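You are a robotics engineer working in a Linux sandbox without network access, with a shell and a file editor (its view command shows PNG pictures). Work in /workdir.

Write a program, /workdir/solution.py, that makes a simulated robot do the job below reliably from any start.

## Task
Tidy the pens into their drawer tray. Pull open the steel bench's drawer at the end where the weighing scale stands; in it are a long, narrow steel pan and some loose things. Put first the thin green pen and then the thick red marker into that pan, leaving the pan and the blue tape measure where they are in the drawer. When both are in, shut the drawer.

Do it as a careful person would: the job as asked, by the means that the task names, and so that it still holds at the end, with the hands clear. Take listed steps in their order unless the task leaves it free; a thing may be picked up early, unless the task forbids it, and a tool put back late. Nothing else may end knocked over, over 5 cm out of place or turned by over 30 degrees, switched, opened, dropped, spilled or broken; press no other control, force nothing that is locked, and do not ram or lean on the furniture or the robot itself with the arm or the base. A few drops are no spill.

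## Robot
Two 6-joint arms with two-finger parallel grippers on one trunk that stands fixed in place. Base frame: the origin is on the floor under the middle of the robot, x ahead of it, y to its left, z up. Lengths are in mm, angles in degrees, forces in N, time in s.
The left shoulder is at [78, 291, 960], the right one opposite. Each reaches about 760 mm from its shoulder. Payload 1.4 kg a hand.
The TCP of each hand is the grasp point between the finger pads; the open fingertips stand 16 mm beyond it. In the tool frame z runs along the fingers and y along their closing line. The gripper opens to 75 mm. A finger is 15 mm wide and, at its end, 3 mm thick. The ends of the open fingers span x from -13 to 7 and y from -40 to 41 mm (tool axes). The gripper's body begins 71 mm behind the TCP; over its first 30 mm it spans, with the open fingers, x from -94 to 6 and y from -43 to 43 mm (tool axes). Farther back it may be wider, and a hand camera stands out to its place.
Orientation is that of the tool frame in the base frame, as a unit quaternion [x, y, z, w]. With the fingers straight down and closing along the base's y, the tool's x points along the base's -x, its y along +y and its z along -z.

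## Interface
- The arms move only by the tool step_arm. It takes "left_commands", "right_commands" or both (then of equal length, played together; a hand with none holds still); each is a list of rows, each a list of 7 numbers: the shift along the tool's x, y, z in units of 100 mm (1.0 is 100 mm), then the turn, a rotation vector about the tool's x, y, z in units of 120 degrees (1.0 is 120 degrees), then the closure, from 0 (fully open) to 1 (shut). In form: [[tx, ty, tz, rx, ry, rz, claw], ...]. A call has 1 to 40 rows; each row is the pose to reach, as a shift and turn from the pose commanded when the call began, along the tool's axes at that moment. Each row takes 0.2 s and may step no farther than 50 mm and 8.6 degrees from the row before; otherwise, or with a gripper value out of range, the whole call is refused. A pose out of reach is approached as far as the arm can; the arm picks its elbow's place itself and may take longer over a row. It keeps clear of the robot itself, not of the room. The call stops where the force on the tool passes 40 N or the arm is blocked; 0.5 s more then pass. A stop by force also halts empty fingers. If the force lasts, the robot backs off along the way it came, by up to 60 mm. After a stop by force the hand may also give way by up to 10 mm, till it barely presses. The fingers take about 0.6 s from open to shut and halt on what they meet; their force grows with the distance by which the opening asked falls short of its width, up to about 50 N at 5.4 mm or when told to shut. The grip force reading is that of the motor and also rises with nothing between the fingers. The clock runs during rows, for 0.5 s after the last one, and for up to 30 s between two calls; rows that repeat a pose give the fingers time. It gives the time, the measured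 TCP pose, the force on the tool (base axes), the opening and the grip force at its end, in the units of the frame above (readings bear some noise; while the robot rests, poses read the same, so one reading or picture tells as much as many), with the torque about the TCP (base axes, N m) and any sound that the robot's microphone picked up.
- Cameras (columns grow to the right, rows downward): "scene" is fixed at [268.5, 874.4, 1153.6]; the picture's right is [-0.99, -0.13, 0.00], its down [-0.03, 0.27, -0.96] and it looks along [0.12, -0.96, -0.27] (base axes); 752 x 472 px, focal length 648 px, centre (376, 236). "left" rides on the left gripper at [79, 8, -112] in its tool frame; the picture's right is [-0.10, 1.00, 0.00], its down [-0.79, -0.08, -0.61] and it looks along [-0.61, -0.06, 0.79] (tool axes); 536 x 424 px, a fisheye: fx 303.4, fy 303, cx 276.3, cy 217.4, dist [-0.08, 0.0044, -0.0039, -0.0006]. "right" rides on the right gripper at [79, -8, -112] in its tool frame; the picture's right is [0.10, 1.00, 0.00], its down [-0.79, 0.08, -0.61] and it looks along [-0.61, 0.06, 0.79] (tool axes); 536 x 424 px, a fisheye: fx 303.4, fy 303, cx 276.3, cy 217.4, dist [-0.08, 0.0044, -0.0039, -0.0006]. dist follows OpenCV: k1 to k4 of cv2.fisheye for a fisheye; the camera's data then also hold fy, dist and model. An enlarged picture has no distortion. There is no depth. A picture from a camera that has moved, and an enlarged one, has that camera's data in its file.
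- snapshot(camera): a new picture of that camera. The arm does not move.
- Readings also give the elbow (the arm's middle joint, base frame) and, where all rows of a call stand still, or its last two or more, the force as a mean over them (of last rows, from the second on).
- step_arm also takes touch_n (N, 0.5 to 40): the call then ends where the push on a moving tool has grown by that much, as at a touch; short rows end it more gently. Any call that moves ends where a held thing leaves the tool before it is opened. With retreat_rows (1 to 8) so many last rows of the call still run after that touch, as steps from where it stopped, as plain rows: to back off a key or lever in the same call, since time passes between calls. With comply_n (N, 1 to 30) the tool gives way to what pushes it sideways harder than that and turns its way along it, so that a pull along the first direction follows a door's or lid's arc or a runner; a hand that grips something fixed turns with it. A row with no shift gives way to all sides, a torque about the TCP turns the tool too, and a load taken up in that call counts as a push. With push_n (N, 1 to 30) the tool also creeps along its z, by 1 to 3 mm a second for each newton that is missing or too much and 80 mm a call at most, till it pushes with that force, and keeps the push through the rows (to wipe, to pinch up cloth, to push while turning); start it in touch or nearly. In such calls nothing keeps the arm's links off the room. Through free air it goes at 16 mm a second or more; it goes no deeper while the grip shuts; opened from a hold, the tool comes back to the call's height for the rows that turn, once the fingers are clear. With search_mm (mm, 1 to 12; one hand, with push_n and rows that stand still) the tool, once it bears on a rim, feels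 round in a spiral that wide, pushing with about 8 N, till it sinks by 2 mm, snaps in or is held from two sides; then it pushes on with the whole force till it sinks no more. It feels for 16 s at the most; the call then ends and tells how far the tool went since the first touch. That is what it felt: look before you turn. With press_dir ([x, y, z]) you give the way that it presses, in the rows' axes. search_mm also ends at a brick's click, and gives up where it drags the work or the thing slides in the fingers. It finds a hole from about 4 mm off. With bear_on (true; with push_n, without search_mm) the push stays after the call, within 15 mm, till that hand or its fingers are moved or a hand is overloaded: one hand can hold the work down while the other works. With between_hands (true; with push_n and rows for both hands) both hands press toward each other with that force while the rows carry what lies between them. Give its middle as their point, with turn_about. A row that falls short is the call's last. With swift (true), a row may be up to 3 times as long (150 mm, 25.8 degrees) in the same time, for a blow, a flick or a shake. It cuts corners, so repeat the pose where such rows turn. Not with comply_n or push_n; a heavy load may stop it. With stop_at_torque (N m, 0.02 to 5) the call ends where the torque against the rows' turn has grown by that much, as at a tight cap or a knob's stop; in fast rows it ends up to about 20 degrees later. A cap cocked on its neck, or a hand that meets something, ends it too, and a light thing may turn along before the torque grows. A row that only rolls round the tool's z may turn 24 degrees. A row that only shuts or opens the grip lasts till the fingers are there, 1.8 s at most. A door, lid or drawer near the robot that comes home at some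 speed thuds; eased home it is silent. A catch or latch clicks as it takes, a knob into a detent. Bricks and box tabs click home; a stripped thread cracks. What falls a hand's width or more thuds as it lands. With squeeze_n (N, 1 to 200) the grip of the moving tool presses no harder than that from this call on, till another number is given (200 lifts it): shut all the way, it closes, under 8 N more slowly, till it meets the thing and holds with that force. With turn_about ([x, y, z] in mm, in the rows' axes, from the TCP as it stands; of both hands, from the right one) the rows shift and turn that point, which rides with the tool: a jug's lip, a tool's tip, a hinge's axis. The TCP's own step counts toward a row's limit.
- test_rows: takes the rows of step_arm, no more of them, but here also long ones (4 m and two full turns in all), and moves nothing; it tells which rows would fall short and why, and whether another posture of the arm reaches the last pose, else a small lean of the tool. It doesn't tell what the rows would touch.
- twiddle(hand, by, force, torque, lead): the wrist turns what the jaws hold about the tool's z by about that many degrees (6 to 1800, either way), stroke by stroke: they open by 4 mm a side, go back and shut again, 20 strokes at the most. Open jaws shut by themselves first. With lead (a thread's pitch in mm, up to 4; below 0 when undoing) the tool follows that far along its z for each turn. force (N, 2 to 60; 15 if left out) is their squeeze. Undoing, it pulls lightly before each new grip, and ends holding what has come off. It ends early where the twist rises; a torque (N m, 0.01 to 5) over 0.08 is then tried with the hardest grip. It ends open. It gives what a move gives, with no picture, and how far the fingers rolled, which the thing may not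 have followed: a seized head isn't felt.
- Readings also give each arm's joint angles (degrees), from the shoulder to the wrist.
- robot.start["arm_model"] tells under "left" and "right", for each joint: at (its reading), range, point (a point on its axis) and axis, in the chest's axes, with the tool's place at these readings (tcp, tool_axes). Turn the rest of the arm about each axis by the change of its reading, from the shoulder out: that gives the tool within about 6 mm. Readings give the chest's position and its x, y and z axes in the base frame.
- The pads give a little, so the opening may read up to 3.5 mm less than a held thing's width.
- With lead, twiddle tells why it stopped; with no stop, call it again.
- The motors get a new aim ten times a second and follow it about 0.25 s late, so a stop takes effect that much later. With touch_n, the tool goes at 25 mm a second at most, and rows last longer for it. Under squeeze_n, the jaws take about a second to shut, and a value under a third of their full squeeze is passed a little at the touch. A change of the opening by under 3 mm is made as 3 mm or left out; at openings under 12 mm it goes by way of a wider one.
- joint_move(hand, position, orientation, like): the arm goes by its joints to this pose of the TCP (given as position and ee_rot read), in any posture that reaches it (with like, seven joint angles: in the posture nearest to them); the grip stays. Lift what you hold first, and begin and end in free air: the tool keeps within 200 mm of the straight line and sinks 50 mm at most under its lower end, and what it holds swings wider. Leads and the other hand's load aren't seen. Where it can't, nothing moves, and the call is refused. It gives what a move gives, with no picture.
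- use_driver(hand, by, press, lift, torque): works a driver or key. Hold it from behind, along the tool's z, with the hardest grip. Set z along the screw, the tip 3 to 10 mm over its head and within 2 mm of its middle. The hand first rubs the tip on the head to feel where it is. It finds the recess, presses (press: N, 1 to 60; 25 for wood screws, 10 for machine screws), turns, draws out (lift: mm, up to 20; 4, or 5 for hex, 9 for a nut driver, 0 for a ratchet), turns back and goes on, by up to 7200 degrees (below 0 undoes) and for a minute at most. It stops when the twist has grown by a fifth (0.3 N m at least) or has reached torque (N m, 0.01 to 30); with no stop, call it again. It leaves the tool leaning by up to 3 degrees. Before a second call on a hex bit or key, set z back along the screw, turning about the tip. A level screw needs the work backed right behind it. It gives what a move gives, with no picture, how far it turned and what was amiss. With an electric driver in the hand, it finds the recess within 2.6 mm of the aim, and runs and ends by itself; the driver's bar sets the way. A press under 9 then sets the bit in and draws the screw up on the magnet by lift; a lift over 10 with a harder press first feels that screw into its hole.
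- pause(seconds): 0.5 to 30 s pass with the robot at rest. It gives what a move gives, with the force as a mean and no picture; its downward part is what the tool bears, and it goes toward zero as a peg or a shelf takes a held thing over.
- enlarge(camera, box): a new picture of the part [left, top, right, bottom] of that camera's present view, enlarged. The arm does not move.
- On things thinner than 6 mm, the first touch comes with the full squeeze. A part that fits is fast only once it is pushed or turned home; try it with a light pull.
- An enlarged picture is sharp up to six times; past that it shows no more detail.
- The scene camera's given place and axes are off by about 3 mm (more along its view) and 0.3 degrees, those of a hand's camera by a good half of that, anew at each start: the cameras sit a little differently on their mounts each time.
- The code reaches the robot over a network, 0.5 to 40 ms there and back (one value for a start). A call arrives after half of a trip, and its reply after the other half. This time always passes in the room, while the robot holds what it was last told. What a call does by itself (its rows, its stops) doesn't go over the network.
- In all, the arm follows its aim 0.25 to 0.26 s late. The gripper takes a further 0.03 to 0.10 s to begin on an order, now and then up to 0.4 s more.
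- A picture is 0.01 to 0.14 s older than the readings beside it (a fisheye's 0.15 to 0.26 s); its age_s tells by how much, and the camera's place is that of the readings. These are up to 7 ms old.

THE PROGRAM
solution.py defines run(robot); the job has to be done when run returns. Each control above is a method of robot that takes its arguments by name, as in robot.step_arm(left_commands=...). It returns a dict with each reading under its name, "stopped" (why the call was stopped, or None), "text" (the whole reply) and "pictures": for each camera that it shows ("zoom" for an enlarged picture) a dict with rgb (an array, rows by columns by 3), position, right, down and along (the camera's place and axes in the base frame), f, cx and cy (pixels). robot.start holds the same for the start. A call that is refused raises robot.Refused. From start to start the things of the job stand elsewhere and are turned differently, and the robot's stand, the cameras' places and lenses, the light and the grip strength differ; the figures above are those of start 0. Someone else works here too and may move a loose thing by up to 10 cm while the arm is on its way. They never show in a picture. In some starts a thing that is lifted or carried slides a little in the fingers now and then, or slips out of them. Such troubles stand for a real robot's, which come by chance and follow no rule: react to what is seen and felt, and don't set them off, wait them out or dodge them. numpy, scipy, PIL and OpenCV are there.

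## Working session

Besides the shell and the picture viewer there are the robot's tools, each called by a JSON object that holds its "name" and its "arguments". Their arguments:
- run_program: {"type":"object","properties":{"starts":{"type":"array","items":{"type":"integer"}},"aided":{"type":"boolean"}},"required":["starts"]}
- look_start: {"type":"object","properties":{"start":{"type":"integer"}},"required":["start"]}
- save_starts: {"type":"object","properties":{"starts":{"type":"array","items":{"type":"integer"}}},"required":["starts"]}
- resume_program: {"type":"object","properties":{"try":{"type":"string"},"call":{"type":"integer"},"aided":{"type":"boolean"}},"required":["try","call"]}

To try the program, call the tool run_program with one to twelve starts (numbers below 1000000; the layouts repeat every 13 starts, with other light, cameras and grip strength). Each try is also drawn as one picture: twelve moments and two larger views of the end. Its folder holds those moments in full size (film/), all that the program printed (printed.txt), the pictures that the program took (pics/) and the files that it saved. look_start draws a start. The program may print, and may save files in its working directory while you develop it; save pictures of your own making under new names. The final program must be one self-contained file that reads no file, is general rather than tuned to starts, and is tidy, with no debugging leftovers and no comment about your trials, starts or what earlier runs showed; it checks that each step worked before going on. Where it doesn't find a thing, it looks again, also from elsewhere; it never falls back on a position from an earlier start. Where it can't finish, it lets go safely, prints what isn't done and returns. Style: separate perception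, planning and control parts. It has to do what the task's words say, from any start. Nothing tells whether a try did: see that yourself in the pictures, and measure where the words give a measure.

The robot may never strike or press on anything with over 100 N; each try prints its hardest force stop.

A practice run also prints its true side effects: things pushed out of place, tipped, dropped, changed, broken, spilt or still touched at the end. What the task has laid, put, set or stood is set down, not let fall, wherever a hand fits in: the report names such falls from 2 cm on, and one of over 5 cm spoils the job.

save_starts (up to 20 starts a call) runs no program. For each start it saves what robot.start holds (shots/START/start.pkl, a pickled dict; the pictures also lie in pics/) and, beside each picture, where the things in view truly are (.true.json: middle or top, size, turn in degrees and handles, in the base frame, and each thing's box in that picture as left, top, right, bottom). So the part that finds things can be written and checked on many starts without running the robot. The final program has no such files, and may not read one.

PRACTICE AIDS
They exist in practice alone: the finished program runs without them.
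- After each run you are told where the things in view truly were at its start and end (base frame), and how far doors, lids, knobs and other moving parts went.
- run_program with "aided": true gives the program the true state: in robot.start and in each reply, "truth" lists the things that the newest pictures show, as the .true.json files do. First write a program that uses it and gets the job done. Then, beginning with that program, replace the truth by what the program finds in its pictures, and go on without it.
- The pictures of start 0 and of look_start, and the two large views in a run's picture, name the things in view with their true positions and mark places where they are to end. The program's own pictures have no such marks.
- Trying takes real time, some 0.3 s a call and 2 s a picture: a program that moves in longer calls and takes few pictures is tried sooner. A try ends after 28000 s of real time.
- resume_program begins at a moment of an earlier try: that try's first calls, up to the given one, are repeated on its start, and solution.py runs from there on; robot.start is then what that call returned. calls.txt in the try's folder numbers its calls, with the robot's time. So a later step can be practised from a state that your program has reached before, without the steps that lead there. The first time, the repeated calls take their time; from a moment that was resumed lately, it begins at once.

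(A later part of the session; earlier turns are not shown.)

```bash
cd /workdir && cat src/d_filter.py
```

```text
class Locator:
    """A Kalman filter over the bench's place and yaw, the drawer's opening and each camera's pose error.

    A hand's error has a lasting part (a shift, and offsets of the three wrist joints) and a passing
    one (a shift and a turn) that changes as the hand moves. The fixed camera has only the latter.
    """

    LASTING = np.array([6.5, 6.5, 6.5, 2.6, 1.6, 2.1])
    PASSING = np.array([2.6, 2.6, 2.6, 0.6, 0.6, 0.7])
    SURPRISE = np.array([6.0, 6.0, 6.0, 2.5, 2.5, 2.5])
    FIXED_CAMERA = np.array([3.5, 4.5, 3.5, 0.35, 0.35, 0.35])
    FIRST = {"left": 4, "right": 16, "scene": 28}

    def __init__(self, arms, handle):
        hand = np.r_[self.LASTING, self.PASSING]
        self.covariance = np.diag(np.r_[15, 20, 0.5, 0.5, hand, hand, np.zeros(6), self.FIXED_CAMERA] ** 2)
        self.state = np.r_[handle, np.zeros(len(self.covariance) - 2)]
        self.arms, self.last_readings = arms, {}

    @property
    def opening(self):
        return self.state[3]

    @property
    def handle(self):
        """The handle's x and y in the base frame."""
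        return self._drawer(self.state).at[:2]

    @staticmethod
    def _drawer(state):
        x, y, yaw, opening = state[:4]
        return level_pose(x, y, 0, yaw).shifted(-opening * heading(yaw))

    def _error(self, source, poses, state):
        shift, offsets, passing = np.split(state[self.FIRST[source]:][:12], [3, 6])
        by_wrist = self.arms[source].change_by_wrist(poses, offsets) if source in SIDES else 0.0
        return np.r_[shift, 0, 0, 0] + by_wrist + passing

    def tool(self, source, reading, change=0.0):
        """The hand's true pose in the drawer's frame when it reads so."""
        state = self.state + change
        return self._drawer(state).inverse().times(reading.nudged(self._error(source, reading, state)))

    def reading(self, source, tool):
        """What the hand reads when it is truly at this pose in the drawer's frame."""
        pose = self._drawer(self.state).times(tool)
        return pose.nudged(-self._error(source, pose, self.state))

    def drawer_moved(self, outwards, doubt):
        self.state[3] += outwards
        self.covariance[3, 3] += doubt ** 2

    def drawer_is_at(self, opening):
        self.covariance[3], self.covariance[:, 3] = 0.0, 0.0
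        self.drawer_moved(opening - self.opening, 0.5)

    def _passing(self, source):
        return slice(self.FIRST[source] + 6, self.FIRST[source] + 12)

    def _allow_for_motion(self, view):
        change = self.last_readings.get(view.source, view.reading).change_to(view.reading)
        self.last_readings[view.source] = view.reading
        keep = np.exp(-np.linalg.norm(change[:3]) / 200 - np.linalg.norm(change[3:]) / 50)
        part = self._passing(view.source)
        self.state[part] *= keep
        self.covariance[part] *= keep
        self.covariance[:, part] *= keep
        self.covariance[part, part] += (1 - keep ** 2) * np.diag(self.PASSING ** 2)
        self.drawer_moved(0.0, 0.5 * (self.opening > 20))

    def _jacobian(self, view):
        tool = self.tool(view.source, view.reading)
        return np.column_stack([np.r_[tool.change_to(self.tool(view.source, view.reading, step)), step[3]] * 100
                                for step in np.eye(len(self.state)) / 100])

    def match(self, view, contents):
        """Fits the furniture to the view, as far from the present estimate as its doubt allows."""
        self._allow_for_motion(view)
        jacobian = self._jacobian(view)
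        return register(view, self.tool(view.source, view.reading), self.opening,
                        jacobian @ self.covariance @ jacobian.T, contents)

    def learn(self, view, found):
        jacobian = self._jacobian(view)
        before = jacobian @ self.covariance @ jacobian.T
        after = np.linalg.inv(np.linalg.inv(before) + found.information)
        gain = self.covariance @ jacobian.T @ np.linalg.inv(before)
        self.state += gain @ np.r_[self.tool(view.source, view.reading).change_to(found.tool),
                                   found.opening - self.opening]
        self.covariance -= gain @ (before - after) @ gain.T
        return found

    def locate(self, view, contents):
        """Gives the view its true pose; a poor fit is tried again with more doubt."""
        found = self.match(view, contents)
        if found.share < 0.68:
            doubting, part = deepcopy(self), self._passing(view.source)
            doubting.covariance[part, part] += np.diag(self.SURPRISE ** 2)
            doubting.drawer_moved(0.0, 6.0 * (self.opening > 20))
            other = doubting.match(view, contents)
            if other.score > found.score + 4:
                self.covariance, found = doubting.covariance, other
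        if found.share > 0.42:
            self.learn(view, found)
        view.tool, view.opening = self.tool(view.source, view.reading), self.opening
        return found


# ======================================================================================
# Perception: finding the drawer and the things in it
# ======================================================================================

def handle_candidates(arms, view):
    """Likely places of the shut drawer's handle: sought at all distances, then along the bench."""
    def fit_at(distance):
        locator = Locator(arms, [distance, 0.0])
        return locator.learn(view, locator.match(view, Contents())), locator.handle

    def edge_score(tool):
        match = furniture_match(view, tool, 0.0, 20, Contents())
        return match.scores(grid([-3, 0, 3], [-4, 0, 4], *[[0]] * 5), 2.5).max()

    places = []
    for found, handle in sorted(map(fit_at, range(540, 790, 35)), key=lambda fit: -fit[0].score)[:3]:
        shifts = sorted(range(-252, 253, 12), key=lambda shift: -edge_score(found.tool.shifted(shift * LEFT)))
        places += [handle - [0, shift] for shift in shifts[:2]]
    return places


def find_drawer(arms, views):
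    """A Locator for the place of the shut drawer that suits all views best, or None if none shows it well."""
    def trial(handle):
        locator = Locator(arms, handle)
        return locator, [locator.learn(view, locator.match(view, Contents())) for view in views]

    locator, fits = max((trial(place) for view in views[:2] for place in handle_candidates(arms, view)),
                        key=lambda result: sum(fit.score for fit in result[1]))
    return locator if any(fit.score > 15 and fit.share > 0.55 and fit.handle_share > 0.3 for fit in fits) else None


def pan_match(view, place, reach):
    """The rim's edges for a pan at x, y and yaw, if any are in view; the parameters are changes of these."""
    pan = pose_of(place, 0)
    eye, lines = pan.local(view.eye), pan_lines()
    ends, owners = pieces(lines, eye)
    keep = ~hidden(view.eye, pan.place(ends.mean(axis=1)), solid_boxes(view.opening))

    def project(change, points, _):
        return view.project(pose_of(place + change, 0).place(points))

    return EdgeMatch(view, eye, lines, ends[keep], owners[keep], project, 3, reach) if keep.sum() > 3 else None


@lru_cache(maxsize=8)
def pan_candidates(view, count=5):
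    """Likely places (x, y, yaw) of the pan, from a plan of the picture at the height of its rim."""
    step, middle = 2.0, np.array([WALL_FRONT + 200, 0, 0])
    ticks = np.arange(-330, 331, step)
    plan = grid(ticks, ticks, [PAN_RIM]).reshape(len(ticks), len(ticks), 3)
    points = plan + middle
    pixels = view.project(points)
    tone = view.sample(view.tone.mean(axis=2), pixels)
    valid = view.sample(view.free, pixels) * ~hidden(view.eye, points, solid_boxes(view.opening))
    valid = cv2.erode(valid * (points[..., 0] > WALL_FRONT), np.ones((3, 3)))
    long, short = np.round((np.array(PAN_MOUTH) - PAN_CORNER) * 2 / step).astype(int)
    found = []
    for yaw in np.arange(0, 180, 3.0):
        turned = plan @ turn(UP, yaw).T
        cells = ((turned[..., 1::-1] - ticks[0]) / step).astype(np.float32)
        image, seen = (cv2.remap(layer, cells, None, cv2.INTER_LINEAR) for layer in (tone, valid))
        total = 0
        for axis, length in ((0, short), (1, long)):
            slope = np.abs(ndimage.uniform_filter1d(np.gradient(image, axis=axis), 7, axis=1 - axis))
            peaks = np.maximum(slope - ndimage.uniform_filter1d(slope, 7, axis=axis), 0) * seen
            lines = length * ndimage.uniform_filter1d(peaks / (peaks + 0.5), length, axis=1 - axis)
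            lines = ndimage.maximum_filter1d(lines, 3, axis=axis)
            total += sum(np.sqrt(np.maximum(np.roll(lines, outer, axis) * np.roll(lines, inner, axis), 0))
                         + 0.25 * (np.roll(lines, outer, axis) + np.roll(lines, inner, axis))
                         for outer, inner in np.round(np.outer([1, -1], [PAN_OUTSIDE[axis], PAN_MOUTH[axis]])
                                                      / step).astype(int))
        centres = turned + middle
        extent = np.abs(turn(UP, yaw)[:2, :2]) @ PAN_MOUTH
        total *= (centres[..., 0] > WALL_FRONT + extent[0] - 8) & (centres[..., 0] < WALL_BACK - extent[0])
        total *= np.abs(centres[..., 1]) < WALL_HALF - extent[1] + 8
        best = np.unravel_index(np.argmax(total), total.shape)
        found.append([*centres[best][:2], yaw, total[best]])
    found = np.array(found)
    return distinct(found[:, :3], found[:, 3], np.diag([3.0, 3.0, 3.0]), count)


@dataclass
class Sighting:
    """A thing's pose, the score of its fit, and the share of its features that the pictures bear out."""
    pose: Pose = None
    score: float = 0.0
    share: float = 0.0


def fit_pan(views, place):
    """Fits the rim near a place; the share is that of the ends or of the sides, whichever is less."""
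    rng = np.random.default_rng(0)
    for reach, widths in ((30, (4.0, 2.5, 1.5)), (14, (1.5, 1.0))):
        matches = [match for match in (pan_match(view, place, reach) for view in views) if match]
        if not matches:
            return Sighting(pose_of(place, 0))
        starts = rng.normal(size=(8, 3)) * [1, 1, 0.4] * widths[0]
        steps, values = climb(lambda changes, width: sum(match.scores(changes, width) for match in matches),
                              starts, [(np.diag([0.6, 0.6, 0.3]) * width, width) for width in widths], rng)
        step = steps[np.argmax(values)]
        place = place + step
    share = min(max(match.share(step, match.owners % 2 == way) for match in matches) for way in (0, 1))
    return Sighting(pose_of(place, 0), values.max(), share)


def find_pan(views, known=None):
    """The pan as the views show it. It is taken to be near a known pose unless another fits clearly better."""
    best = max((fit_pan(views, place) for view in views[-3:] for place in pan_candidates(view)),
               key=lambda sighting: sighting.score)
    if known is None:
        return best
    near = fit_pan(views, place_of(known))
    return best if best.score > max(1.25 * near.score + 2, 12) and best.share > 0.42 else near


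class Colours:
    """A view's colours, judged against the grey of the steel, and the pixels that show the drawer's floor."""

    def __init__(self, view, pan):
        self.view = view
        height, width = view.free.shape
        pixels = grid(np.arange(0.5, height, 2), np.arange(0.5, width, 2))[:, ::-1].reshape(height // 2, -1, 2)
        points = view.on_level(pixels, FLOOR + 7)
        floor = (points[..., 0] > WALL_FRONT - 8) & (points[..., 0] < WALL_BACK)
        floor &= np.abs(points[..., 1]) < WALL_HALF + 8
        floor &= ~hidden(view.eye, points + 7 * unit(view.eye - points), solid_boxes(view.opening))
        floor &= ~hidden_by_pan(view.eye, points, pan)
        self.floor = view.free * cv2.resize(floor.astype(np.float32), (width, height))
        logs = np.log(cv2.GaussianBlur(view.rgb.astype(np.float32), (0, 0), 0.7) + 14)
        steel = logs[self.floor > 0.5] if self.floor.sum() > 500 else logs.reshape(-1, 3)
        self.logs = logs - np.median(steel - steel.mean(axis=1, keepdims=True), axis=0)
        light = logs.mean(axis=2)
        around = np.log(cv2.medianBlur(view.rgb.mean(axis=2).astype(np.uint8), 61).astype(np.float32) + 14)
        self.black = ramp(around - light, 0.15, 0.5)

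    def vivid(self, channel, thresholds):
        others = np.delete(self.logs, channel, axis=2).max(axis=2)
        return ramp(self.logs[..., channel] - others, *thresholds)


def blobs(image, smallest):
    """Middle pixels of the bright patches in an image, the largest first."""
    _, _, stats, middles = cv2.connectedComponentsWithStats((image > 0.5).astype(np.uint8))
    areas = stats[1:, cv2.CC_STAT_AREA]
    return middles[1:][[index for index in np.argsort(-areas) if areas[index] >= smallest]]


def find_tape(colours):
    """The place of the tape measure, known by the blue on its near side, or None."""
    view = colours.view
    for pixel in blobs(colours.vivid(2, (0.15, 0.4)) * colours.floor, 60):
        place = view.on_level(pixel, FLOOR + TAPE_HEIGHT / 2)
        place += 15 * unit((place - view.eye) * [1, 1, 0])
        if abs(place[1]) < WALL_HALF - 25:
            return place
    return None


class PenPattern:
    """Scores poses of a pen by where the picture has, and has not, its colour."""

    def __init__(self, kind, colours):
        self.view, mask = colours.view, colours.floor
        vivid = colours.vivid(kind.channel, kind.vivid)
        self.layers = np.dstack([vivid * mask, colours.black * mask, mask]).astype(np.float32)
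        inside = np.array([-0.6, 0, 0.6]) * kind.radius
        beside = np.array([-1, 1]) * (kind.radius + 2.5)
        groups = [(low, high, inside, (2 * weight, 0, -0.8 * weight)) for low, high, weight in kind.coloured]
        groups += [(low, high, beside, (-weight, 0, 0)) for low, high, weight in kind.coloured]
        groups += [(low, high, inside, (-1.2, 0, 0)) for low, high in kind.plain]
        groups += [(low, high, inside, (0, 0.6, -0.1)) for low, high in kind.black]
        cells, gains = [], []
        for low, high, across, gain in groups:
            cuts = np.linspace(low, high, round((high - low) / 2.5) + 1)
            cells.append(grid((cuts[1:] + cuts[:-1]) / 2, across))
            gains.append(np.tile(gain, (len(cells[-1]), 1)))
        self.cells, self.gains = np.vstack(cells), np.vstack(gains)
        self.gains = self.gains / np.maximum(self.gains.sum(axis=1), 0).sum()

    def _values(self, poses):
        axes = poses.axes[:, :, 0]
        across = unit(np.cross(axes, poses.at - self.view.eye))
        points = poses.at[:, None] + self.cells @ np.stack([axes, across], axis=1)
        return self.view.sample(self.layers, self.view.project(points))

    def scores(self, poses):
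        """1 for a perfect match of the whole pen."""
        return np.sum(self._values(poses) * self.gains, axis=(1, 2))

    def seen(self, pose):
        """The share of the pen's coloured parts that this view would show."""
        weights = np.maximum(self.gains[:, 0], 0)
        return weights @ self._values(pose[None])[0, :, 2] / weights.sum()


def find_pen(kind, colours, known=None):
    """The best fit of a pen that lies flat. It stays near a known pose unless another fits clearly better."""
    pattern, height = PenPattern(kind, colours), FLOOR + kind.radius + 0.5

    def fit(starts, stiffness=0.0):
        def score(places, _=None):
            return pattern.scores(pose_of(places, height)) - stiffness * np.sum((places - starts[0]) ** 2, axis=1)

        chosen = distinct(starts, score(starts), np.diag([4.0, 4.0, 8.0]), 6)
        places, values = climb(score, chosen, [(np.eye(3) * size, None) for size in (3.0, 1.2, 0.5)],
                               np.random.default_rng(0))
        pose = pose_of(places[np.argmax(values)], height)
        return Sighting(pose, pattern.scores(pose[None])[0], pattern.seen(pose))

    spots = np.concatenate([np.arange(low + 3, high, 10) for low, high, _ in kind.coloured])
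    yaws, along = grid(np.arange(0, 360, 6), spots).T
    starts = [np.column_stack([(colours.view.on_level(pixel, height) - along[:, None] * heading(yaws))[:, :2], yaws])
              for pixel in blobs(pattern.layers[..., 0], 12)[:5]]
    best = fit(np.vstack(starts)) if starts else Sighting()
    if known is None:
        return best
    near = fit(place_of(known)[None], 0.0007)
    return best if best.score > max(near.score + 0.15, 0.3) else near
```

```bash
cd /workdir && cat src/e_plan.py
```

```text
# ======================================================================================
# Planning
# ======================================================================================

HOVER, LOW_HOVER = 95.0, 28.0      # how high the hand waits over a grip or a release
RELEASE_PLAY = 11.0                # how much wider than a pen the fingers open to let it go


class Kinematics:
    """Closed-form kinematics of one arm: a yaw joint, three pitch joints, wrist yaw and roll."""

    JOINTS = [0, 1, 3, 4, 5, 6]
    YAW_MOTOR = 65.0      # how far that motor stands out from the wrist's middle

    def __init__(self, start, side):
        model, chest = start["arm_model"][side], np.array(start["chest position"])
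        self.at, self.limits, points, axes = (np.array(model[key])[self.JOINTS]
                                              for key in ("at", "range", "point", "axis"))
        self.base, self.axes = points[0] + chest, unit(axes)
        self.tool = Rot.from_matrix(np.array(model["tool_axes"]).T).as_matrix()
        wrist = points[5] + self.axes[5] * ((points[4] - points[5]) @ self.axes[5])
        self.wrist_in_tool = (wrist - model["tcp"]) @ self.tool
        self.outward = np.cross(self.axes[1], UP)
        chain = np.vstack([points[1:4], wrist]) - points[0]
        planar = np.column_stack([chain @ self.outward, chain[:, 2]])
        links = np.diff(planar, axis=0)
        self.shoulder, self.lengths = planar[0], np.linalg.norm(links, axis=1)
        self.pitches = np.degrees(np.arctan2(links[:, 0], links[:, 1]))

    def orientations(self, joints):
        axes = np.eye(3)
        for axis, change in zip(self.axes, (joints - self.at).T):
            axes = axes @ turn(axis, change)
        return axes @ self.tool

    def _wrist(self, poses):
        wrist = poses.at + poses.axes @ self.wrist_in_tool - self.base
        return wrist, unit(wrist * [1, 1, 0])

    def _wrist_joints(self, poses):
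        """The axes of the wrist's pitch, yaw and roll joints, and the way from the TCP to a point on each."""
        pitch, roll = np.cross(UP, self._wrist(poses)[1]), poses.axes[..., 2]
        yaw = unit(np.cross(roll, pitch))
        offsets = np.stack([self.lengths[2] * np.cross(yaw, pitch), self.YAW_MOTOR * yaw, 0 * roll], axis=-2)
        return np.stack([pitch, yaw, roll], axis=-2), (poses.axes @ self.wrist_in_tool)[..., None, :] + offsets

    def wrist_motors(self, poses):
        """The middles of the wrist's pitch and yaw motors, in tool axes."""
        return self._wrist_joints(poses)[1][..., :2, :] @ poses.axes

    def change_by_wrist(self, poses, angles):
        """The tool's shift and turn when the three wrist joints turn by these small angles."""
        axes, points = self._wrist_joints(poses)
        return angles @ np.concatenate([np.radians(np.cross(points, axes)), axes], axis=-1)

    def inverse(self, poses):
        """Joint angles for an array of poses, and the degrees left to the nearest limit."""
        wrist, outward = self._wrist(poses)
        yaw = np.degrees(np.arctan2(np.cross(self.outward, outward)[:, 2], outward @ self.outward))
        hand = np.arctan2(np.sum(poses.axes[:, :, 2] * outward, axis=1), poses.axes[:, 2, 2]) % (2 * np.pi)
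        upper, fore, last = self.lengths
        ahead = np.hypot(wrist[:, 0], wrist[:, 1]) - last * np.sin(hand) - self.shoulder[0]
        above = wrist[:, 2] - last * np.cos(hand) - self.shoulder[1]
        span = np.hypot(ahead, above)
        bend = np.arccos(np.clip((span ** 2 - upper ** 2 - fore ** 2) / (2 * upper * fore), -1, 1))
        first = np.arctan2(ahead, above) - np.arctan2(fore * np.sin(bend), upper + fore * np.cos(bend))
        pitch = np.degrees(np.column_stack([first, first + bend, hand])) - self.pitches
        rest = transposed(turn(UP, yaw) @ turn(self.axes[1], pitch[:, 2])) @ poses.axes @ self.tool.T
        yaw_axis, roll_axis = self.axes[4:]
        across = np.cross(yaw_axis, roll_axis)
        swing = np.degrees(np.arctan2(rest @ roll_axis @ across, rest @ roll_axis @ roll_axis))
        rolled = transposed(turn(yaw_axis, swing)) @ rest @ yaw_axis
        roll = np.degrees(np.arctan2(-rolled @ across, rolled @ yaw_axis))
        joints = self.at + np.column_stack([yaw * self.axes[0][2], np.diff(pitch, prepend=0.0), swing, roll])
        middle = self.limits.mean(axis=1)
        joints = middle + wrap(joints - middle)
        spare = np.minimum(joints - self.limits[:, 0], self.limits[:, 1] - joints).min(axis=1)
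        return joints, np.minimum(spare, (upper + fore - span) / 2)


def facing_drawer(pitch):
    """Tool axes that point at the drawer's front, this far below level, with one finger over the other."""
    return turn(LEFT, pitch) @ np.column_stack([-LEFT, -UP, AHEAD])


def handle_pose(back=0.0):
    """The hand round the handle's bar, or so far back from there."""
    axes = facing_drawer(42)
    return Pose(np.array([0, -40, HANDLE_HEIGHT]) + (3 - back) * axes[:, 2], axes)


@dataclass(frozen=True)
class Stroke:
    """A move of the drawer to one end of its travel by the shut fingertips, which bear on its front."""
    tips: tuple
    way: int            # along x
    pitches: tuple      # of the hand, with the handle near the robot and far from it
    end: float          # the opening there
    force: float        # with which it is pressed to that end

    def poses(self, leads, handle_x):
        """The hand with its fingertips so far beyond where they bear."""
        shifts = self.way * np.asarray(leads)
        axes = facing_drawer(np.interp(handle_x + shifts, (240, 470), self.pitches))
        return Pose(self.tips + np.multiply.outer(shifts, AHEAD) - FINGERTIP * axes[..., 2], axes)

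    def lead(self, tool):
        return self.way * (tool.place(FINGERTIP * UP)[0] - self.tips[0])


DRAW_OUT = Stroke((WALL_FRONT + 6, -170, WALL_TOP - 12), -1, (110, 77), TRAVEL, 0.0)
PUSH_HOME = Stroke((PANEL_FRONT - 2, -70, HANDLE_HEIGHT + 35), 1, (78, 20), 0.0, 26.0)


def resting_pose(side):
    """Where an idle hand waits, in the base frame."""
    return Pose(np.array([250.0, 430.0 * SIDES[side], 990.0]), turn(UP, 30 * SIDES[side]) @ FINGERS_DOWN)


def front_viewpoints():
    """Poses of the right hand, in the base frame, whose camera faces the bench from well away."""
    for y, z, pitch in ((-70, 950, 40), (-200, 900, 50), (40, 920, 45)):
        axes = turn(LEFT, -pitch) @ FINGERS_DOWN
        yield Pose(np.array([320, y, z]) - axes @ CAMERA_IN_TOOL, axes)


@dataclass
class Visit:
    """The hand down at a pen: its pose relative to the pen, the fingers' gap and the way up per mm of rise."""
    side: str
    kind: Kind
    pen: Pose
    hand: Pose
    gap: np.ndarray
    way_up: np.ndarray

    def tool(self, rise=0.0):
        return self.pen.times(self.hand).shifted(rise * self.way_up)

    def held(self):
        """Points along the gripped pen's middle line, in tool axes."""
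        reach = self.kind.half_length - self.kind.radius / 2
        return self.hand.inverse().place(np.outer(np.linspace(-1, 1, 7), reach * AHEAD))


def penalty(margin, scale):
    return np.where(margin > 0, np.exp(-np.abs(margin) / scale), 1 - 2 * margin / scale)


def cheapest(cost, ranges, samples=400, rounds=7):
    """Minimises a cost over a box of parameters by the cross-entropy method; gives the cost and these."""
    rng, (low, high) = np.random.default_rng(0), np.array(ranges, float).T
    trials = rng.uniform(low, high, (2 * samples, len(low)))
    for _ in range(rounds):
        values = cost(trials)
        elite = trials[np.argsort(values)[:samples // 10]]
        trials = np.clip(rng.normal(elite.mean(axis=0), 1.15 * elite.std(axis=0), (samples, len(low))), low, high)
        trials[:5] = elite[:5]
    return values.min(), elite[0]


class Planner:
    """Chooses grips, places in the pan, viewpoints and routes that the arms reach with room to spare."""

    BALLS, RADII, SPREAD = hand_balls()
    MOTOR_RADIUS = 42.0
    LAY_RANGES = [(-35, 35), (-42, 42), (-35, 35), (-45, 45), (-8, 8), (0, 1)]

    def __init__(self, arms, locator, contents):
        self.arms, self.locator, self.contents = arms, locator, contents

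    def _distance(self, points, ignored):
        """Signed distance from the furniture and the contents, but for the floor and the ignored pen."""
        x, y, z = np.moveaxis(points, -1, 0)
        to_bench = self.locator.opening + BENCH_FRONT - x
        distances = [corner_distance(np.maximum(np.minimum(x - WALL_FRONT, WALL_HALF - np.abs(y)), -10 - x),
                                     z - WALL_TOP),
                     corner_distance(np.abs(x - PANEL_FRONT) - (PANEL_BACK - PANEL_FRONT), z - PANEL_TOP),
                     corner_distance(to_bench, np.maximum(z - BENCH_TOP, BENCH_UNDERSIDE - z)),
                     to_bench + 70]
        if self.contents.pan is not None:
            local = self.contents.pan.local(points)
            slope = (PAN_MOUTH[1] - PAN_BOTTOM[1] + 1) * ramp(PAN_RIM - z, 0, PAN_RIM - PAN_FLOOR)
            wall = np.maximum(outline_distance(local, PAN_OUTSIDE, PAN_CORNER),
                              -outline_distance(local, PAN_MOUTH, PAN_CORNER) - slope)
            distances.append(corner_distance(wall, z - PAN_RIM))
        if self.contents.tape is not None:
            distances.append(corner_distance(np.hypot(x - self.contents.tape[0], y - self.contents.tape[1])
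                                             - TAPE_RADIUS, z - FLOOR - TAPE_HEIGHT))
        distances += [pen_distance(kind, pen, points) + 3
                      for kind, pen in self.contents.pens.items() if kind is not ignored]
        return np.minimum.reduce(distances)

    def _margins(self, side, tools, gap, kind=None, held=None):
        """For each pose: the room round the fingertips, the rest of the hand and a held pen; the joints' spare."""
        readings = self.locator.reading(side, tools)

        def room(centres, radii):
            return self._distance(tools.place(centres), kind) - radii

        hand = room(self.BALLS + np.multiply.outer(gap, self.SPREAD), self.RADII)
        motors = room(self.arms[side].wrist_motors(readings), self.MOTOR_RADIUS)
        tips = self.BALLS[:, 2] > -10
        return np.array([hand[:, tips].min(axis=1), np.hstack([hand[:, ~tips], motors]).min(axis=1),
                         np.full(len(hand), 100.0) if held is None else room(held, kind.radius).min(axis=1),
                         self.arms[side].inverse(readings)[1]])

    def _visit_cost(self, visit, lowest_held):
        margins = [self._margins(visit.side, visit.tool(rise), visit.gap, visit.kind,
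                                 visit.held() if rise >= lowest_held else None) for rise in (0, 30, 60, HOVER)]
        return [6, 9, 6, 9] @ penalty(np.min(margins, axis=0), np.array([[4.5], [6.0], [5.5], [4.0]]))

    @staticmethod
    def _way_up(tool_axes, slant):
        return UP + slant[..., None] * (tool_axes[..., 2] / tool_axes[..., 2:, 2] - UP)

    @staticmethod
    def _grip_ranges(kind):
        steepest = np.degrees(np.arcsin((kind.radius - 2.3) / (kind.radius + 3)))
        return [kind.grip_range, (-25, 36), (-steepest, steepest), (6, 30), (0, 1)]

    def _grip(self, side, kind, flip, numbers):
        """The hand on a pen, fingertips on the floor: so far along, leaning along it and rolled about it."""
        along, lean, roll, play, slant = numbers.T
        axes = turn(UP, flip) @ turn(AHEAD, roll) @ turn(LEFT, lean) @ FINGERS_DOWN
        tips = grid([-8, 7], [-kind.radius - 3, kind.radius + 3], [FINGERTIP])
        depth = ((axes[..., 2, :] @ tips.T).min(axis=-1) + kind.radius) / axes[..., 2, 2]
        hand = Pose(np.multiply.outer(along, AHEAD) - depth[..., None] * axes[..., 2], axes)
        pen = self.contents.pens[kind]
        return Visit(side, kind, pen, hand, 2 * kind.radius + play, self._way_up(pen.axes @ axes, slant))

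    def _grip_cost(self, grip, numbers):
        along, lean, roll, play, _ = numbers.T
        steepest = self._grip_ranges(grip.kind)[2][1]
        return (self._visit_cost(grip, 60) + 8 * penalty(play / 2, 3.5) + (play / 45) ** 2
                + (along / 45) ** 2 + (lean / 45) ** 2 + 2 * (roll / steepest) ** 4 + (roll / 40) ** 2)

    def _lay(self, grip, flip, numbers):
        """The gripped pen in the pan, so that it or the opened fingers just touch the bottom."""
        along, across, yaw, roll, tilt, slant = numbers.T
        pen = self.contents.pan.times(level_pose(along, across, 0, yaw + flip))
        pen = Pose(pen.at, pen.axes @ turn(LEFT, tilt) @ turn(AHEAD, roll))
        tool, gap = pen.times(grip.hand), 2 * grip.kind.radius + RELEASE_PLAY
        lowest = np.minimum(tool.place(self.BALLS + gap * self.SPREAD)[..., 2].min(axis=-1),
                            tool.place(grip.held())[..., 2].min(axis=-1) - grip.kind.radius)
        return Visit(grip.side, grip.kind, pen.shifted(np.multiply.outer(PAN_FLOOR - lowest, UP)), grip.hand,
                     gap, self._way_up(tool.axes, slant))

    def _lay_cost(self, lay, numbers):
        along, across, yaw, _, tilt, _ = numbers.T
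        drop = lay.pen.at[:, 2] - PAN_FLOOR - lay.kind.radius
        lane = 0 if lay.kind is PENS[-1] else ((np.abs(across) - 22) / 25) ** 2 + (yaw / 20) ** 2
        return self._visit_cost(lay, 0) + (drop / 9) ** 2 + (tilt / 12) ** 2 + (along / 50) ** 2 + lane

    def grip(self, kind):
        """The grip, by either hand, that best allows both taking the pen and laying it in the pan."""
        ranges, options = self._grip_ranges(kind), []
        for side, flip, lay_flip in product(SIDES, (0, 180), (0, 180)):
            def cost(numbers):
                first, second = np.split(numbers, [len(ranges)], axis=1)
                grips = self._grip(side, kind, flip, first)
                return self._grip_cost(grips, first) + self._lay_cost(self._lay(grips, lay_flip, second), second)

            value, numbers = cheapest(cost, ranges + self.LAY_RANGES)
            options.append((value, self._grip(side, kind, flip, numbers[:len(ranges)])))
        return self._checked(options, f"take the {kind.name}")

    def lay(self, grip):
        """The best way to lay the gripped pen in the pan."""
        options = []
        for flip in (0, 180):
            value, numbers = cheapest(lambda trials: self._lay_cost(self._lay(grip, flip, trials), trials),
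                                      self.LAY_RANGES)
            options.append((value, self._lay(grip, flip, numbers)))
        return self._checked(options, f"lay the {grip.kind.name} in the pan")

    @staticmethod
    def _checked(options, purpose):
        value, visit = min(options, key=lambda option: option[0])
        if value > 40:
            raise Setback(f"there is no room to {purpose}")
        return visit

    def viewpoint(self, side, index):
        """One of four poses, as high as the arm goes, whose camera looks into this side of the open drawer."""
        x, y, yaw = ((72, 130, 0), (98, 195, -35), (168, 210, -80), (138, 20, 70))[index]
        axes = turn(UP, yaw * SIDES[side]) @ FINGERS_DOWN
        eyes = grid([x], [y * SIDES[side]], np.arange(1095, 1010, -5))
        tools = Pose(eyes - axes @ CAMERA_IN_TOOL, np.tile(axes, (len(eyes), 1, 1)))
        return tools[np.argmax(np.minimum(self._margins(side, tools, 0.0)[-1], 5))]

    def route(self, side, start, goal, gap, grip=None):
        """Poses from start to goal: the wrist turns as its joints allow, and the line bows round obstacles."""
        arm, line = self.arms[side], straight(start, goal)
        readings = self.locator.reading(side, line)
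        joints = np.linspace(*arm.inverse(readings[[0, -1]])[0], len(line.at))
        axes = self.locator.tool(side, Pose(readings.at, arm.orientations(joints))).axes
        axes[[0, -1]] = start.axes, goal.axes
        swell = np.abs(np.sin(np.linspace(0, np.pi, len(line.at)))) ** 0.7
        load = (grip.kind, grip.held()) if grip else ()

        def bowed(bow):
            return Pose(line.at + np.outer(swell, bow), axes)

        def cost(bow):
            margins = self._margins(side, bowed(bow)[1:-1], gap, *load)
            return 40 * penalty(margins, np.array([[8.0], [8.0], [8.0], [2.0]])).mean() + np.linalg.norm(bow) / 150

        return bowed(min(grid([-50, 0, 50], [-50, 0, 50], [-40, 0, 20, 45, 80, 130]), key=cost))
```

```bash
cd /workdir && cat src/f_control.py
```

```text
# ======================================================================================
# Control
# ======================================================================================

class Body:
    """The robot's arms, grippers and cameras, in terms of what they read."""

    TURN_PER_ROW, ROWS_PER_CALL, SETTLING_ROWS = 6.0, 24, 2

    def __init__(self, robot):
        self.robot, self.reply = robot, robot.start
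        self.closure = {side: 1 - self.gap(side) / FULL_GAP for side in SIDES}

    def reading(self, side):
        return Pose(np.array(self.reply[f"{side}_position"]), Rot.from_quat(self.reply[f"{side}_ee_rot"]).as_matrix())

    def gap(self, side):
        return self.reply[f"{side}_finger_gap"]

    def force(self, side):
        return np.array(self.reply[f"{side}_wrist_force"])

    def view(self, source):
        picture = self.robot.snapshot(camera=source)["pictures"][source]
        if source in SIDES:
            return View(source, picture, self.reading(source), self.gap(source))
        return View(source, picture, camera_pose(picture))

    def _send(self, side, steps, **options):
        rows = np.column_stack([steps, np.full(len(steps), np.clip(self.closure[side], 0, 1))])
        try:
            self.reply = self.robot.step_arm(**{f"{side}_commands": rows.tolist()}, **options)
        except self.robot.Refused as refusal:
            raise Setback(f"a move was refused ({refusal})") from None
        if self.reply["stopped"]:
            raise Setback(f"the {side} arm stopped ({self.reply['stopped']})")

    def set_gap(self, side, gap, **options):
        self.closure[side] = 1 - gap / FULL_GAP
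        self._send(side, np.zeros((2, 6)), **options)

    def follow(self, side, path, pace):
        """Moves the aim through the poses of a path by at most `pace` a row, relative to the first of them.

        Starting from the read pose thus keeps the offset by which the aim holds the soft arm up.
        """
        changes = path[:-1].change_to(path[1:])
        effort = np.r_[0, np.cumsum(np.maximum(np.linalg.norm(changes[:, :3], axis=1) / pace,
                                               np.linalg.norm(changes[:, 3:], axis=1) / self.TURN_PER_ROW))]
        marks = np.r_[np.linspace(0, effort[-1], int(effort[-1]) + 2)[1:], [effort[-1]] * self.SETTLING_ROWS]
        places = np.interp(marks, effort, np.arange(len(effort)))
        before = np.minimum(places.astype(int), len(changes) - 1)
        rows = path[before].nudged((places - before)[:, None] * changes[before])
        origin = path[0]
        for chunk in np.array_split(np.arange(len(marks)), 1 + len(marks) // self.ROWS_PER_CALL):
            steps = origin.inverse().times(rows[chunk])
            self._send(side, np.column_stack([steps.at / 100, rotation_vector(steps.axes) / 120]))
            origin = rows[chunk[-1]]


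class Pilot:
    """Moves the hands and takes pictures in the drawer's frame."""

    def __init__(self, robot):
        self.body, self.contents = Body(robot), Contents()
        self.arms = {side: Kinematics(robot.start, side) for side in SIDES}
        self.locator = Locator(self.arms, [600.0, 0.0])

    @property
    def planner(self):
        return Planner(self.arms, self.locator, self.contents)

    def tool(self, side):
        return self.locator.tool(side, self.body.reading(side))

    def look(self, source):
        """A located view, and how well the furniture fits it."""
        view = self.body.view(source)
        return view, self.locator.locate(view, self.contents)

    def follow(self, side, path, pace):
        self.body.follow(side, self.locator.reading(side, path), pace)

    def shift(self, side, shift, pace):
        """Moves the aim by this much, and tells how far the hand came."""
        start = self.tool(side)
        self.follow(side, straight(start, start.shifted(shift)), pace)
        return self.tool(side).at - start.at

    def go(self, side, goal, pace=20.0, within=None):
        """Goes straight to a pose; with `within`, makes up for a larger miss."""
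        self.follow(side, straight(self.tool(side), goal), pace)
        if within and np.linalg.norm(self.tool(side).change_to(goal)) > within:
            self.follow(side, straight(self.tool(side), goal), pace)

    def travel(self, side, goal, grip=None):
        """Goes to a pose round whatever is in the way."""
        route = self.planner.route(side, self.tool(side), goal, self.body.gap(side), grip)
        self.follow(side, route, 20.0 if grip else 30.0)
        if np.linalg.norm(self.tool(side).at - goal.at) > 25:
            raise Setback(f"the {side} hand did not get where it was sent")

    def travel_in_base(self, side, reading):
        self.travel(side, self.locator.tool(side, reading))

    def rest(self, side):
        if np.linalg.norm(self.body.reading(side).at - resting_pose(side).at) > 30:
            self.travel_in_base(side, resting_pose(side))

    def make_way_for(self, side):
        self.rest("left" if side == "right" else "right")
```

```bash
cd /workdir && cat src/g_job.py
```

```text
# ======================================================================================
# The job
# ======================================================================================

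class DrawerWork:
    """Finds the drawer, pulls it out and pushes it shut, all with the right hand."""

    SIDE = "right"
    NEAREST_HANDLE = 345.0      # the hand cannot hold the handle nearer to the trunk
    HANDLE_GAP = 44.0
    CLEARANCE, SMALL_STEP = 20.0, 4.0

    def __init__(self, pilot):
        self.pilot, self.body = pilot, pilot.body

    def open(self):
        """Pulls by the handle as far as the hand can hold that, and the rest from behind the front."""
        if self.pilot.locator.opening < 20:
            self._find()
        if self._way_by_handle() > 70:
            try:
                self._take_handle()
                self._pull(self._way_by_handle())
            finally:
                self._leave_handle()
        if self._way_by_handle() > 70:
            raise Setback("the drawer does not come out")
        if not self._slide(DRAW_OUT) or self.pilot.locator.opening < TRAVEL - 15:
            raise Setback("the drawer is not fully out")
        self.pilot.locator.drawer_is_at(TRAVEL)

    def shut(self):
        self.pilot.make_way_for(self.SIDE)
        if not self._slide(PUSH_HOME) or self.pilot.locator.opening > 12:
            raise Setback("the drawer is not home")

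    def _find(self):
        self.pilot.make_way_for(self.SIDE)
        self.body.set_gap(self.SIDE, 0.0)
        views = [self.body.view("scene")]
        for reading in front_viewpoints():
            self.pilot.travel_in_base(self.SIDE, reading)
            views.insert(0, self.body.view(self.SIDE))
            locator = find_drawer(self.pilot.arms, views)
            if locator:
                self.pilot.locator = locator
                return
        raise Setback("the drawer is not to be seen")

    def _way_by_handle(self):
        return self.pilot.locator.handle[0] - self.NEAREST_HANDLE

    def _take_handle(self):
        self.body.set_gap(self.SIDE, self.HANDLE_GAP)
        self.pilot.travel(self.SIDE, handle_pose(110))
        self.pilot.look(self.SIDE)
        self.pilot.go(self.SIDE, handle_pose(50))
        if self.pilot.look(self.SIDE)[1].handle_share < 0.35:
            raise Setback("the handle is not where it seemed to be")
        self.pilot.go(self.SIDE, handle_pose(), 10)
        self.pilot.look(self.SIDE)
        self.pilot.go(self.SIDE, handle_pose(), 10)
        self.body.set_gap(self.SIDE, 0.0, squeeze_n=200)
        if not HANDLE_RADIUS < self.body.gap(self.SIDE) < 3 * HANDLE_RADIUS:
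            raise Setback("the fingers missed the handle")

    def _pull(self, distance):
        """Pulls, takes the strain off the soft arm, lets go and looks how far the drawer came."""
        start, doubt = self.pilot.tool(self.SIDE), 25.0
        try:
            came = -self.pilot.shift(self.SIDE, -distance * AHEAD, 10)[0]
            self.pilot.shift(self.SIDE, np.clip(distance - came, 0, 40) * AHEAD, 8)
            doubt = 3.0 if self.body.gap(self.SIDE) > HANDLE_RADIUS else doubt
        finally:
            self.pilot.locator.drawer_moved(start.at[0] - self.pilot.tool(self.SIDE).at[0], doubt)
        self.body.set_gap(self.SIDE, self.HANDLE_GAP)
        self.pilot.look(self.SIDE)

    def _leave_handle(self):
        self.body.set_gap(self.SIDE, self.HANDLE_GAP)
        if is_near(self.pilot.tool(self.SIDE), handle_pose(), 40, 30):
            self.pilot.shift(self.SIDE, -25 * handle_pose().axes[:, 2], 15)
            self.pilot.shift(self.SIDE, 90 * UP, 25)

    def _slide(self, stroke):
        """Sets the fingers on the front, makes the stroke and looks; tells whether the drawer met its stop."""
        ready = stroke.poses(-self.CLEARANCE, self.pilot.locator.handle[0])
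        self.body.set_gap(self.SIDE, 0.0)
        self.pilot.travel(self.SIDE, ready.shifted(-70 * ready.axes[:, 2]))
        self.pilot.look(self.SIDE)
        self.pilot.go(self.SIDE, ready, 15, within=4)
        try:
            return self._press_on(stroke)
        finally:
            self.pilot.shift(self.SIDE, -70 * self.pilot.tool(self.SIDE).axes[:, 2], 20)
            self.pilot.locator.drawer_moved(0.0, 5.0)
            self.pilot.look(self.SIDE)

    def _press_on(self, stroke):
        """The soft arm trails its aim, so the aim goes on by the way that is left, till the drawer stands."""
        locator, lead = self.pilot.locator, -self.CLEARANCE

        def aim_at(goal, pace):
            self.pilot.follow(self.SIDE, stroke.poses(np.linspace(lead, goal, 25), locator.handle[0]), pace)

        try:
            for short, pace in [(20, 10), (5, 5)] + [(0, 3)] * 14:
                way_left = stroke.way * (locator.opening - stroke.end)
                goal = max(lead, 0) + max(way_left - short, self.SMALL_STEP)
                try:
                    aim_at(goal, pace)
                finally:
                    went = max(stroke.lead(self.pilot.tool(self.SIDE)), 0)
                    locator.drawer_moved(-stroke.way * went, 0.02 * went)
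                    lead = goal - went
                stands = went < self.SMALL_STEP / 2 and abs(self.body.force(self.SIDE)[0]) >= stroke.force
                if stands and way_left < 12:
                    return True
            return False
        finally:
            aim_at(-self.CLEARANCE, 10)


class PenWork:
    """Finds what is in the open drawer and moves the pens into the pan."""

    SQUEEZE, PRESS = 25.0, 4.0     # PRESS is how far below the floor the soft arm is aimed

    def __init__(self, pilot):
        self.pilot, self.body, self.contents = pilot, pilot.body, pilot.contents
        self.side = "right"
        self.unsure = set(PENS)

    def tidy(self, kinds):
        """Brings the first of these pens that is not in the pan there, till the pictures show all in it."""
        for _ in range(len(kinds) + 2):
            self._survey()
            outside = [kind for kind in kinds if not self.contents.lies_in_pan(self.contents.pens[kind])]
            if not outside:
                return
            self._move_into_pan(outside[0])
        raise Setback("a pen does not stay in the pan")

    def _use(self, side):
        self.pilot.make_way_for(side)
        self.side = side

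    def _note(self, view, kinds):
        """Takes the poses of these pens from a view where it shows them well; gives the sightings."""
        colours, sightings = Colours(view, self.contents.pan), {}
        if self.contents.tape is None:
            self.contents.tape = find_tape(colours)
        for kind in kinds:
            known = self.contents.pens.get(kind)
            sighting = sightings[kind] = find_pen(kind, colours, known)
            if sighting.score > 0.66 or (sighting.score > 0.36 and known is not None and (
                    is_near(sighting.pose, known, 15, 15)
                    or (self.contents.lies_in_pan(known) and self.contents.lies_in_pan(sighting.pose)))):
                self.contents.pens[kind] = sighting.pose
                self.unsure.discard(kind)
        return sightings

    def _survey(self):
        """Looks from one viewpoint after another, as long as the pan or a pen is in doubt."""
        sides = sorted(SIDES, key=lambda side: side != self.side)
        views, sightings = [], []
        for first, side, second in product((0, 2), sides, (0, 1)):
            if self.contents.pan is not None and not self.unsure:
                return
            self._use(side)
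            self.body.set_gap(side, 0.0 if second else FULL_GAP)
            self.pilot.travel(side, self.pilot.planner.viewpoint(side, first + second))
            views.append(self.pilot.look(side)[0])
            pan = find_pan(views, self.contents.pan)
            if len(views) > 1 and pan.score > 24 and pan.share > 0.42:
                self.contents.pan = pan.pose
            if self.contents.pan is not None:
                sightings += [self._note(view, PENS) for view in views[len(sightings):]]
        if self.contents.pan is None:
            raise Setback("the pan is not to be seen")
        for kind in list(self.unsure):
            best = max((seen[kind] for seen in sightings), key=lambda sighting: sighting.score)
            if best.score < 0.35:
                raise Setback(f"the {kind.name} is not to be seen")
            self.contents.pens[kind] = best.pose
            self.unsure.discard(kind)

    def _move_into_pan(self, kind):
        grip = self.pilot.planner.grip(kind)
        self._use(grip.side)
        self.body.set_gap(grip.side, grip.gap)
        self.pilot.travel(grip.side, grip.tool(HOVER))
        self._aim(grip)
        try:
            self._pick_up(grip)
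            self._lay_down(self._carry(grip))
        except Setback:
            self.unsure.add(kind)
            self._put_back(grip)
            raise
        self.unsure.update(PENS)
        self._note(self.pilot.look(grip.side)[0], PENS)
        self.unsure -= {other for other in PENS
                        if other is not kind and not self.contents.lies_in_pan(self.contents.pens[other])}

    def _aim(self, grip):
        """Looks at the pen from above the grip, and moves the grip to where it is seen."""
        kind = grip.kind
        sighting = self._note(self.pilot.look(grip.side)[0], [kind])[kind]
        if sighting.score < 0.36 and sighting.share > 0.6 or not is_near(sighting.pose, self.contents.pens[kind], 15, 15):
            self.unsure.add(kind)
        if kind in self.unsure or not is_near(self.contents.pens[kind], grip.pen, 12, 8):
            raise Setback(f"the {kind.name} is not where it was")
        grip.pen = self.contents.pens[kind]

    def _touch_down(self, visit, press):
        """Lowers the hand the last of the way, and tells how far above its goal it stands."""
        self.pilot.go(visit.side, visit.tool().shifted(-press * UP), 7)
        above = self.pilot.tool(visit.side).at[2] - visit.tool().at[2]
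        if above > 2:
            above += self.pilot.shift(visit.side, -min(above + press / 2, 7) * UP, 4)[2]
        return above

    def _holds(self, grip):
        return self.body.closure[grip.side] == 1 and -4.5 < self.body.gap(grip.side) - 2 * grip.kind.radius < 4

    def _pick_up(self, grip):
        side, name = grip.side, grip.kind.name
        self.pilot.go(side, grip.tool(LOW_HOVER), 15)
        self._aim(grip)
        self.pilot.go(side, grip.tool(LOW_HOVER - 8), 8, within=1.5)
        if self._touch_down(grip, self.PRESS) > grip.kind.radius + 4:
            raise Setback(f"the fingers do not get down beside the {name}")
        self.body.set_gap(side, 0.0, squeeze_n=self.SQUEEZE)
        if not self._holds(grip):
            raise Setback(f"the fingers missed the {name}")
        self.pilot.go(side, grip.tool(HOVER), 12)
        if not self._holds(grip):
            raise Setback(f"the {name} slipped out")

    def _carry(self, grip):
        """Brings the pen over the pan, looking whether that still is where it was; gives the place for it."""
        views, others = [], [kind for kind in PENS if kind is not grip.kind]
        for _ in range(4):
            lay, pan, pens = self.pilot.planner.lay(grip), self.contents.pan, dict(self.contents.pens)
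            self.pilot.travel(grip.side, lay.tool(HOVER), grip)
            if not self._holds(grip):
                raise Setback(f"the {grip.kind.name} slipped out")
            views.append(self.pilot.look(grip.side)[0])
            sighting = find_pan(views, pan)
            if sighting.share > 0.42:
                self.contents.pan = sighting.pose
            self._note(views[-1], others)
            if is_near(self.contents.pan, pan, 10, 5) and all(
                    is_near(self.contents.pens[kind], pens[kind], 10, 10) for kind in others):
                lay.pen = self.contents.pan.times(pan.inverse()).times(lay.pen)
                return lay
        raise Setback("the pan's place is not clear")

    def _lay_down(self, lay):
        try:
            self.pilot.go(lay.side, lay.tool(LOW_HOVER), 12, within=2.5)
            if self._touch_down(lay, self.PRESS / 2) > 14:
                raise Setback(f"the {lay.kind.name} does not get down into the pan")
            self.contents.pens[lay.kind] = pose_of(place_of(lay.pen), PAN_FLOOR + lay.kind.radius)
            self.body.set_gap(lay.side, lay.gap)
        finally:
            self.pilot.go(lay.side, lay.tool(HOVER), 12)

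    def _put_back(self, grip):
        """After a setback: lays a pen that is still held where it came from, and brings the hand up."""
        if self._holds(grip):
            if not is_near(self.pilot.tool(grip.side), grip.tool(HOVER / 2), HOVER, 15):
                self.pilot.travel(grip.side, grip.tool(HOVER), grip)
            self.pilot.go(grip.side, grip.tool(), 10)
        self.body.set_gap(grip.side, grip.gap)
        if is_near(self.pilot.tool(grip.side), grip.tool(HOVER / 2), HOVER, 15):
            self.pilot.go(grip.side, grip.tool(HOVER), 12)


def succeeds(step, attempts):
    for _ in range(attempts):
        try:
            step()
            return True
        except Setback as setback:
            print(f"Setback: {setback}")
    return False


def run(robot):
    pilot = Pilot(robot)
    drawer, pens = DrawerWork(pilot), PenWork(pilot)
    steps = [("open the drawer", drawer.open, 4),
             ("put the green pen in the pan", lambda: pens.tidy([PEN]), 8),
             ("put the red marker in the pan", lambda: pens.tidy([PEN, MARKER]), 8),
             ("shut the drawer", drawer.shut, 3)]
    while steps and succeeds(*steps[0][1:]):
        steps.pop(0)
    for side in SIDES:
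        succeeds(lambda: pilot.rest(side), 2)
    print("Not done: " + "; ".join(name for name, *_ in steps) if steps else "Done.")
```

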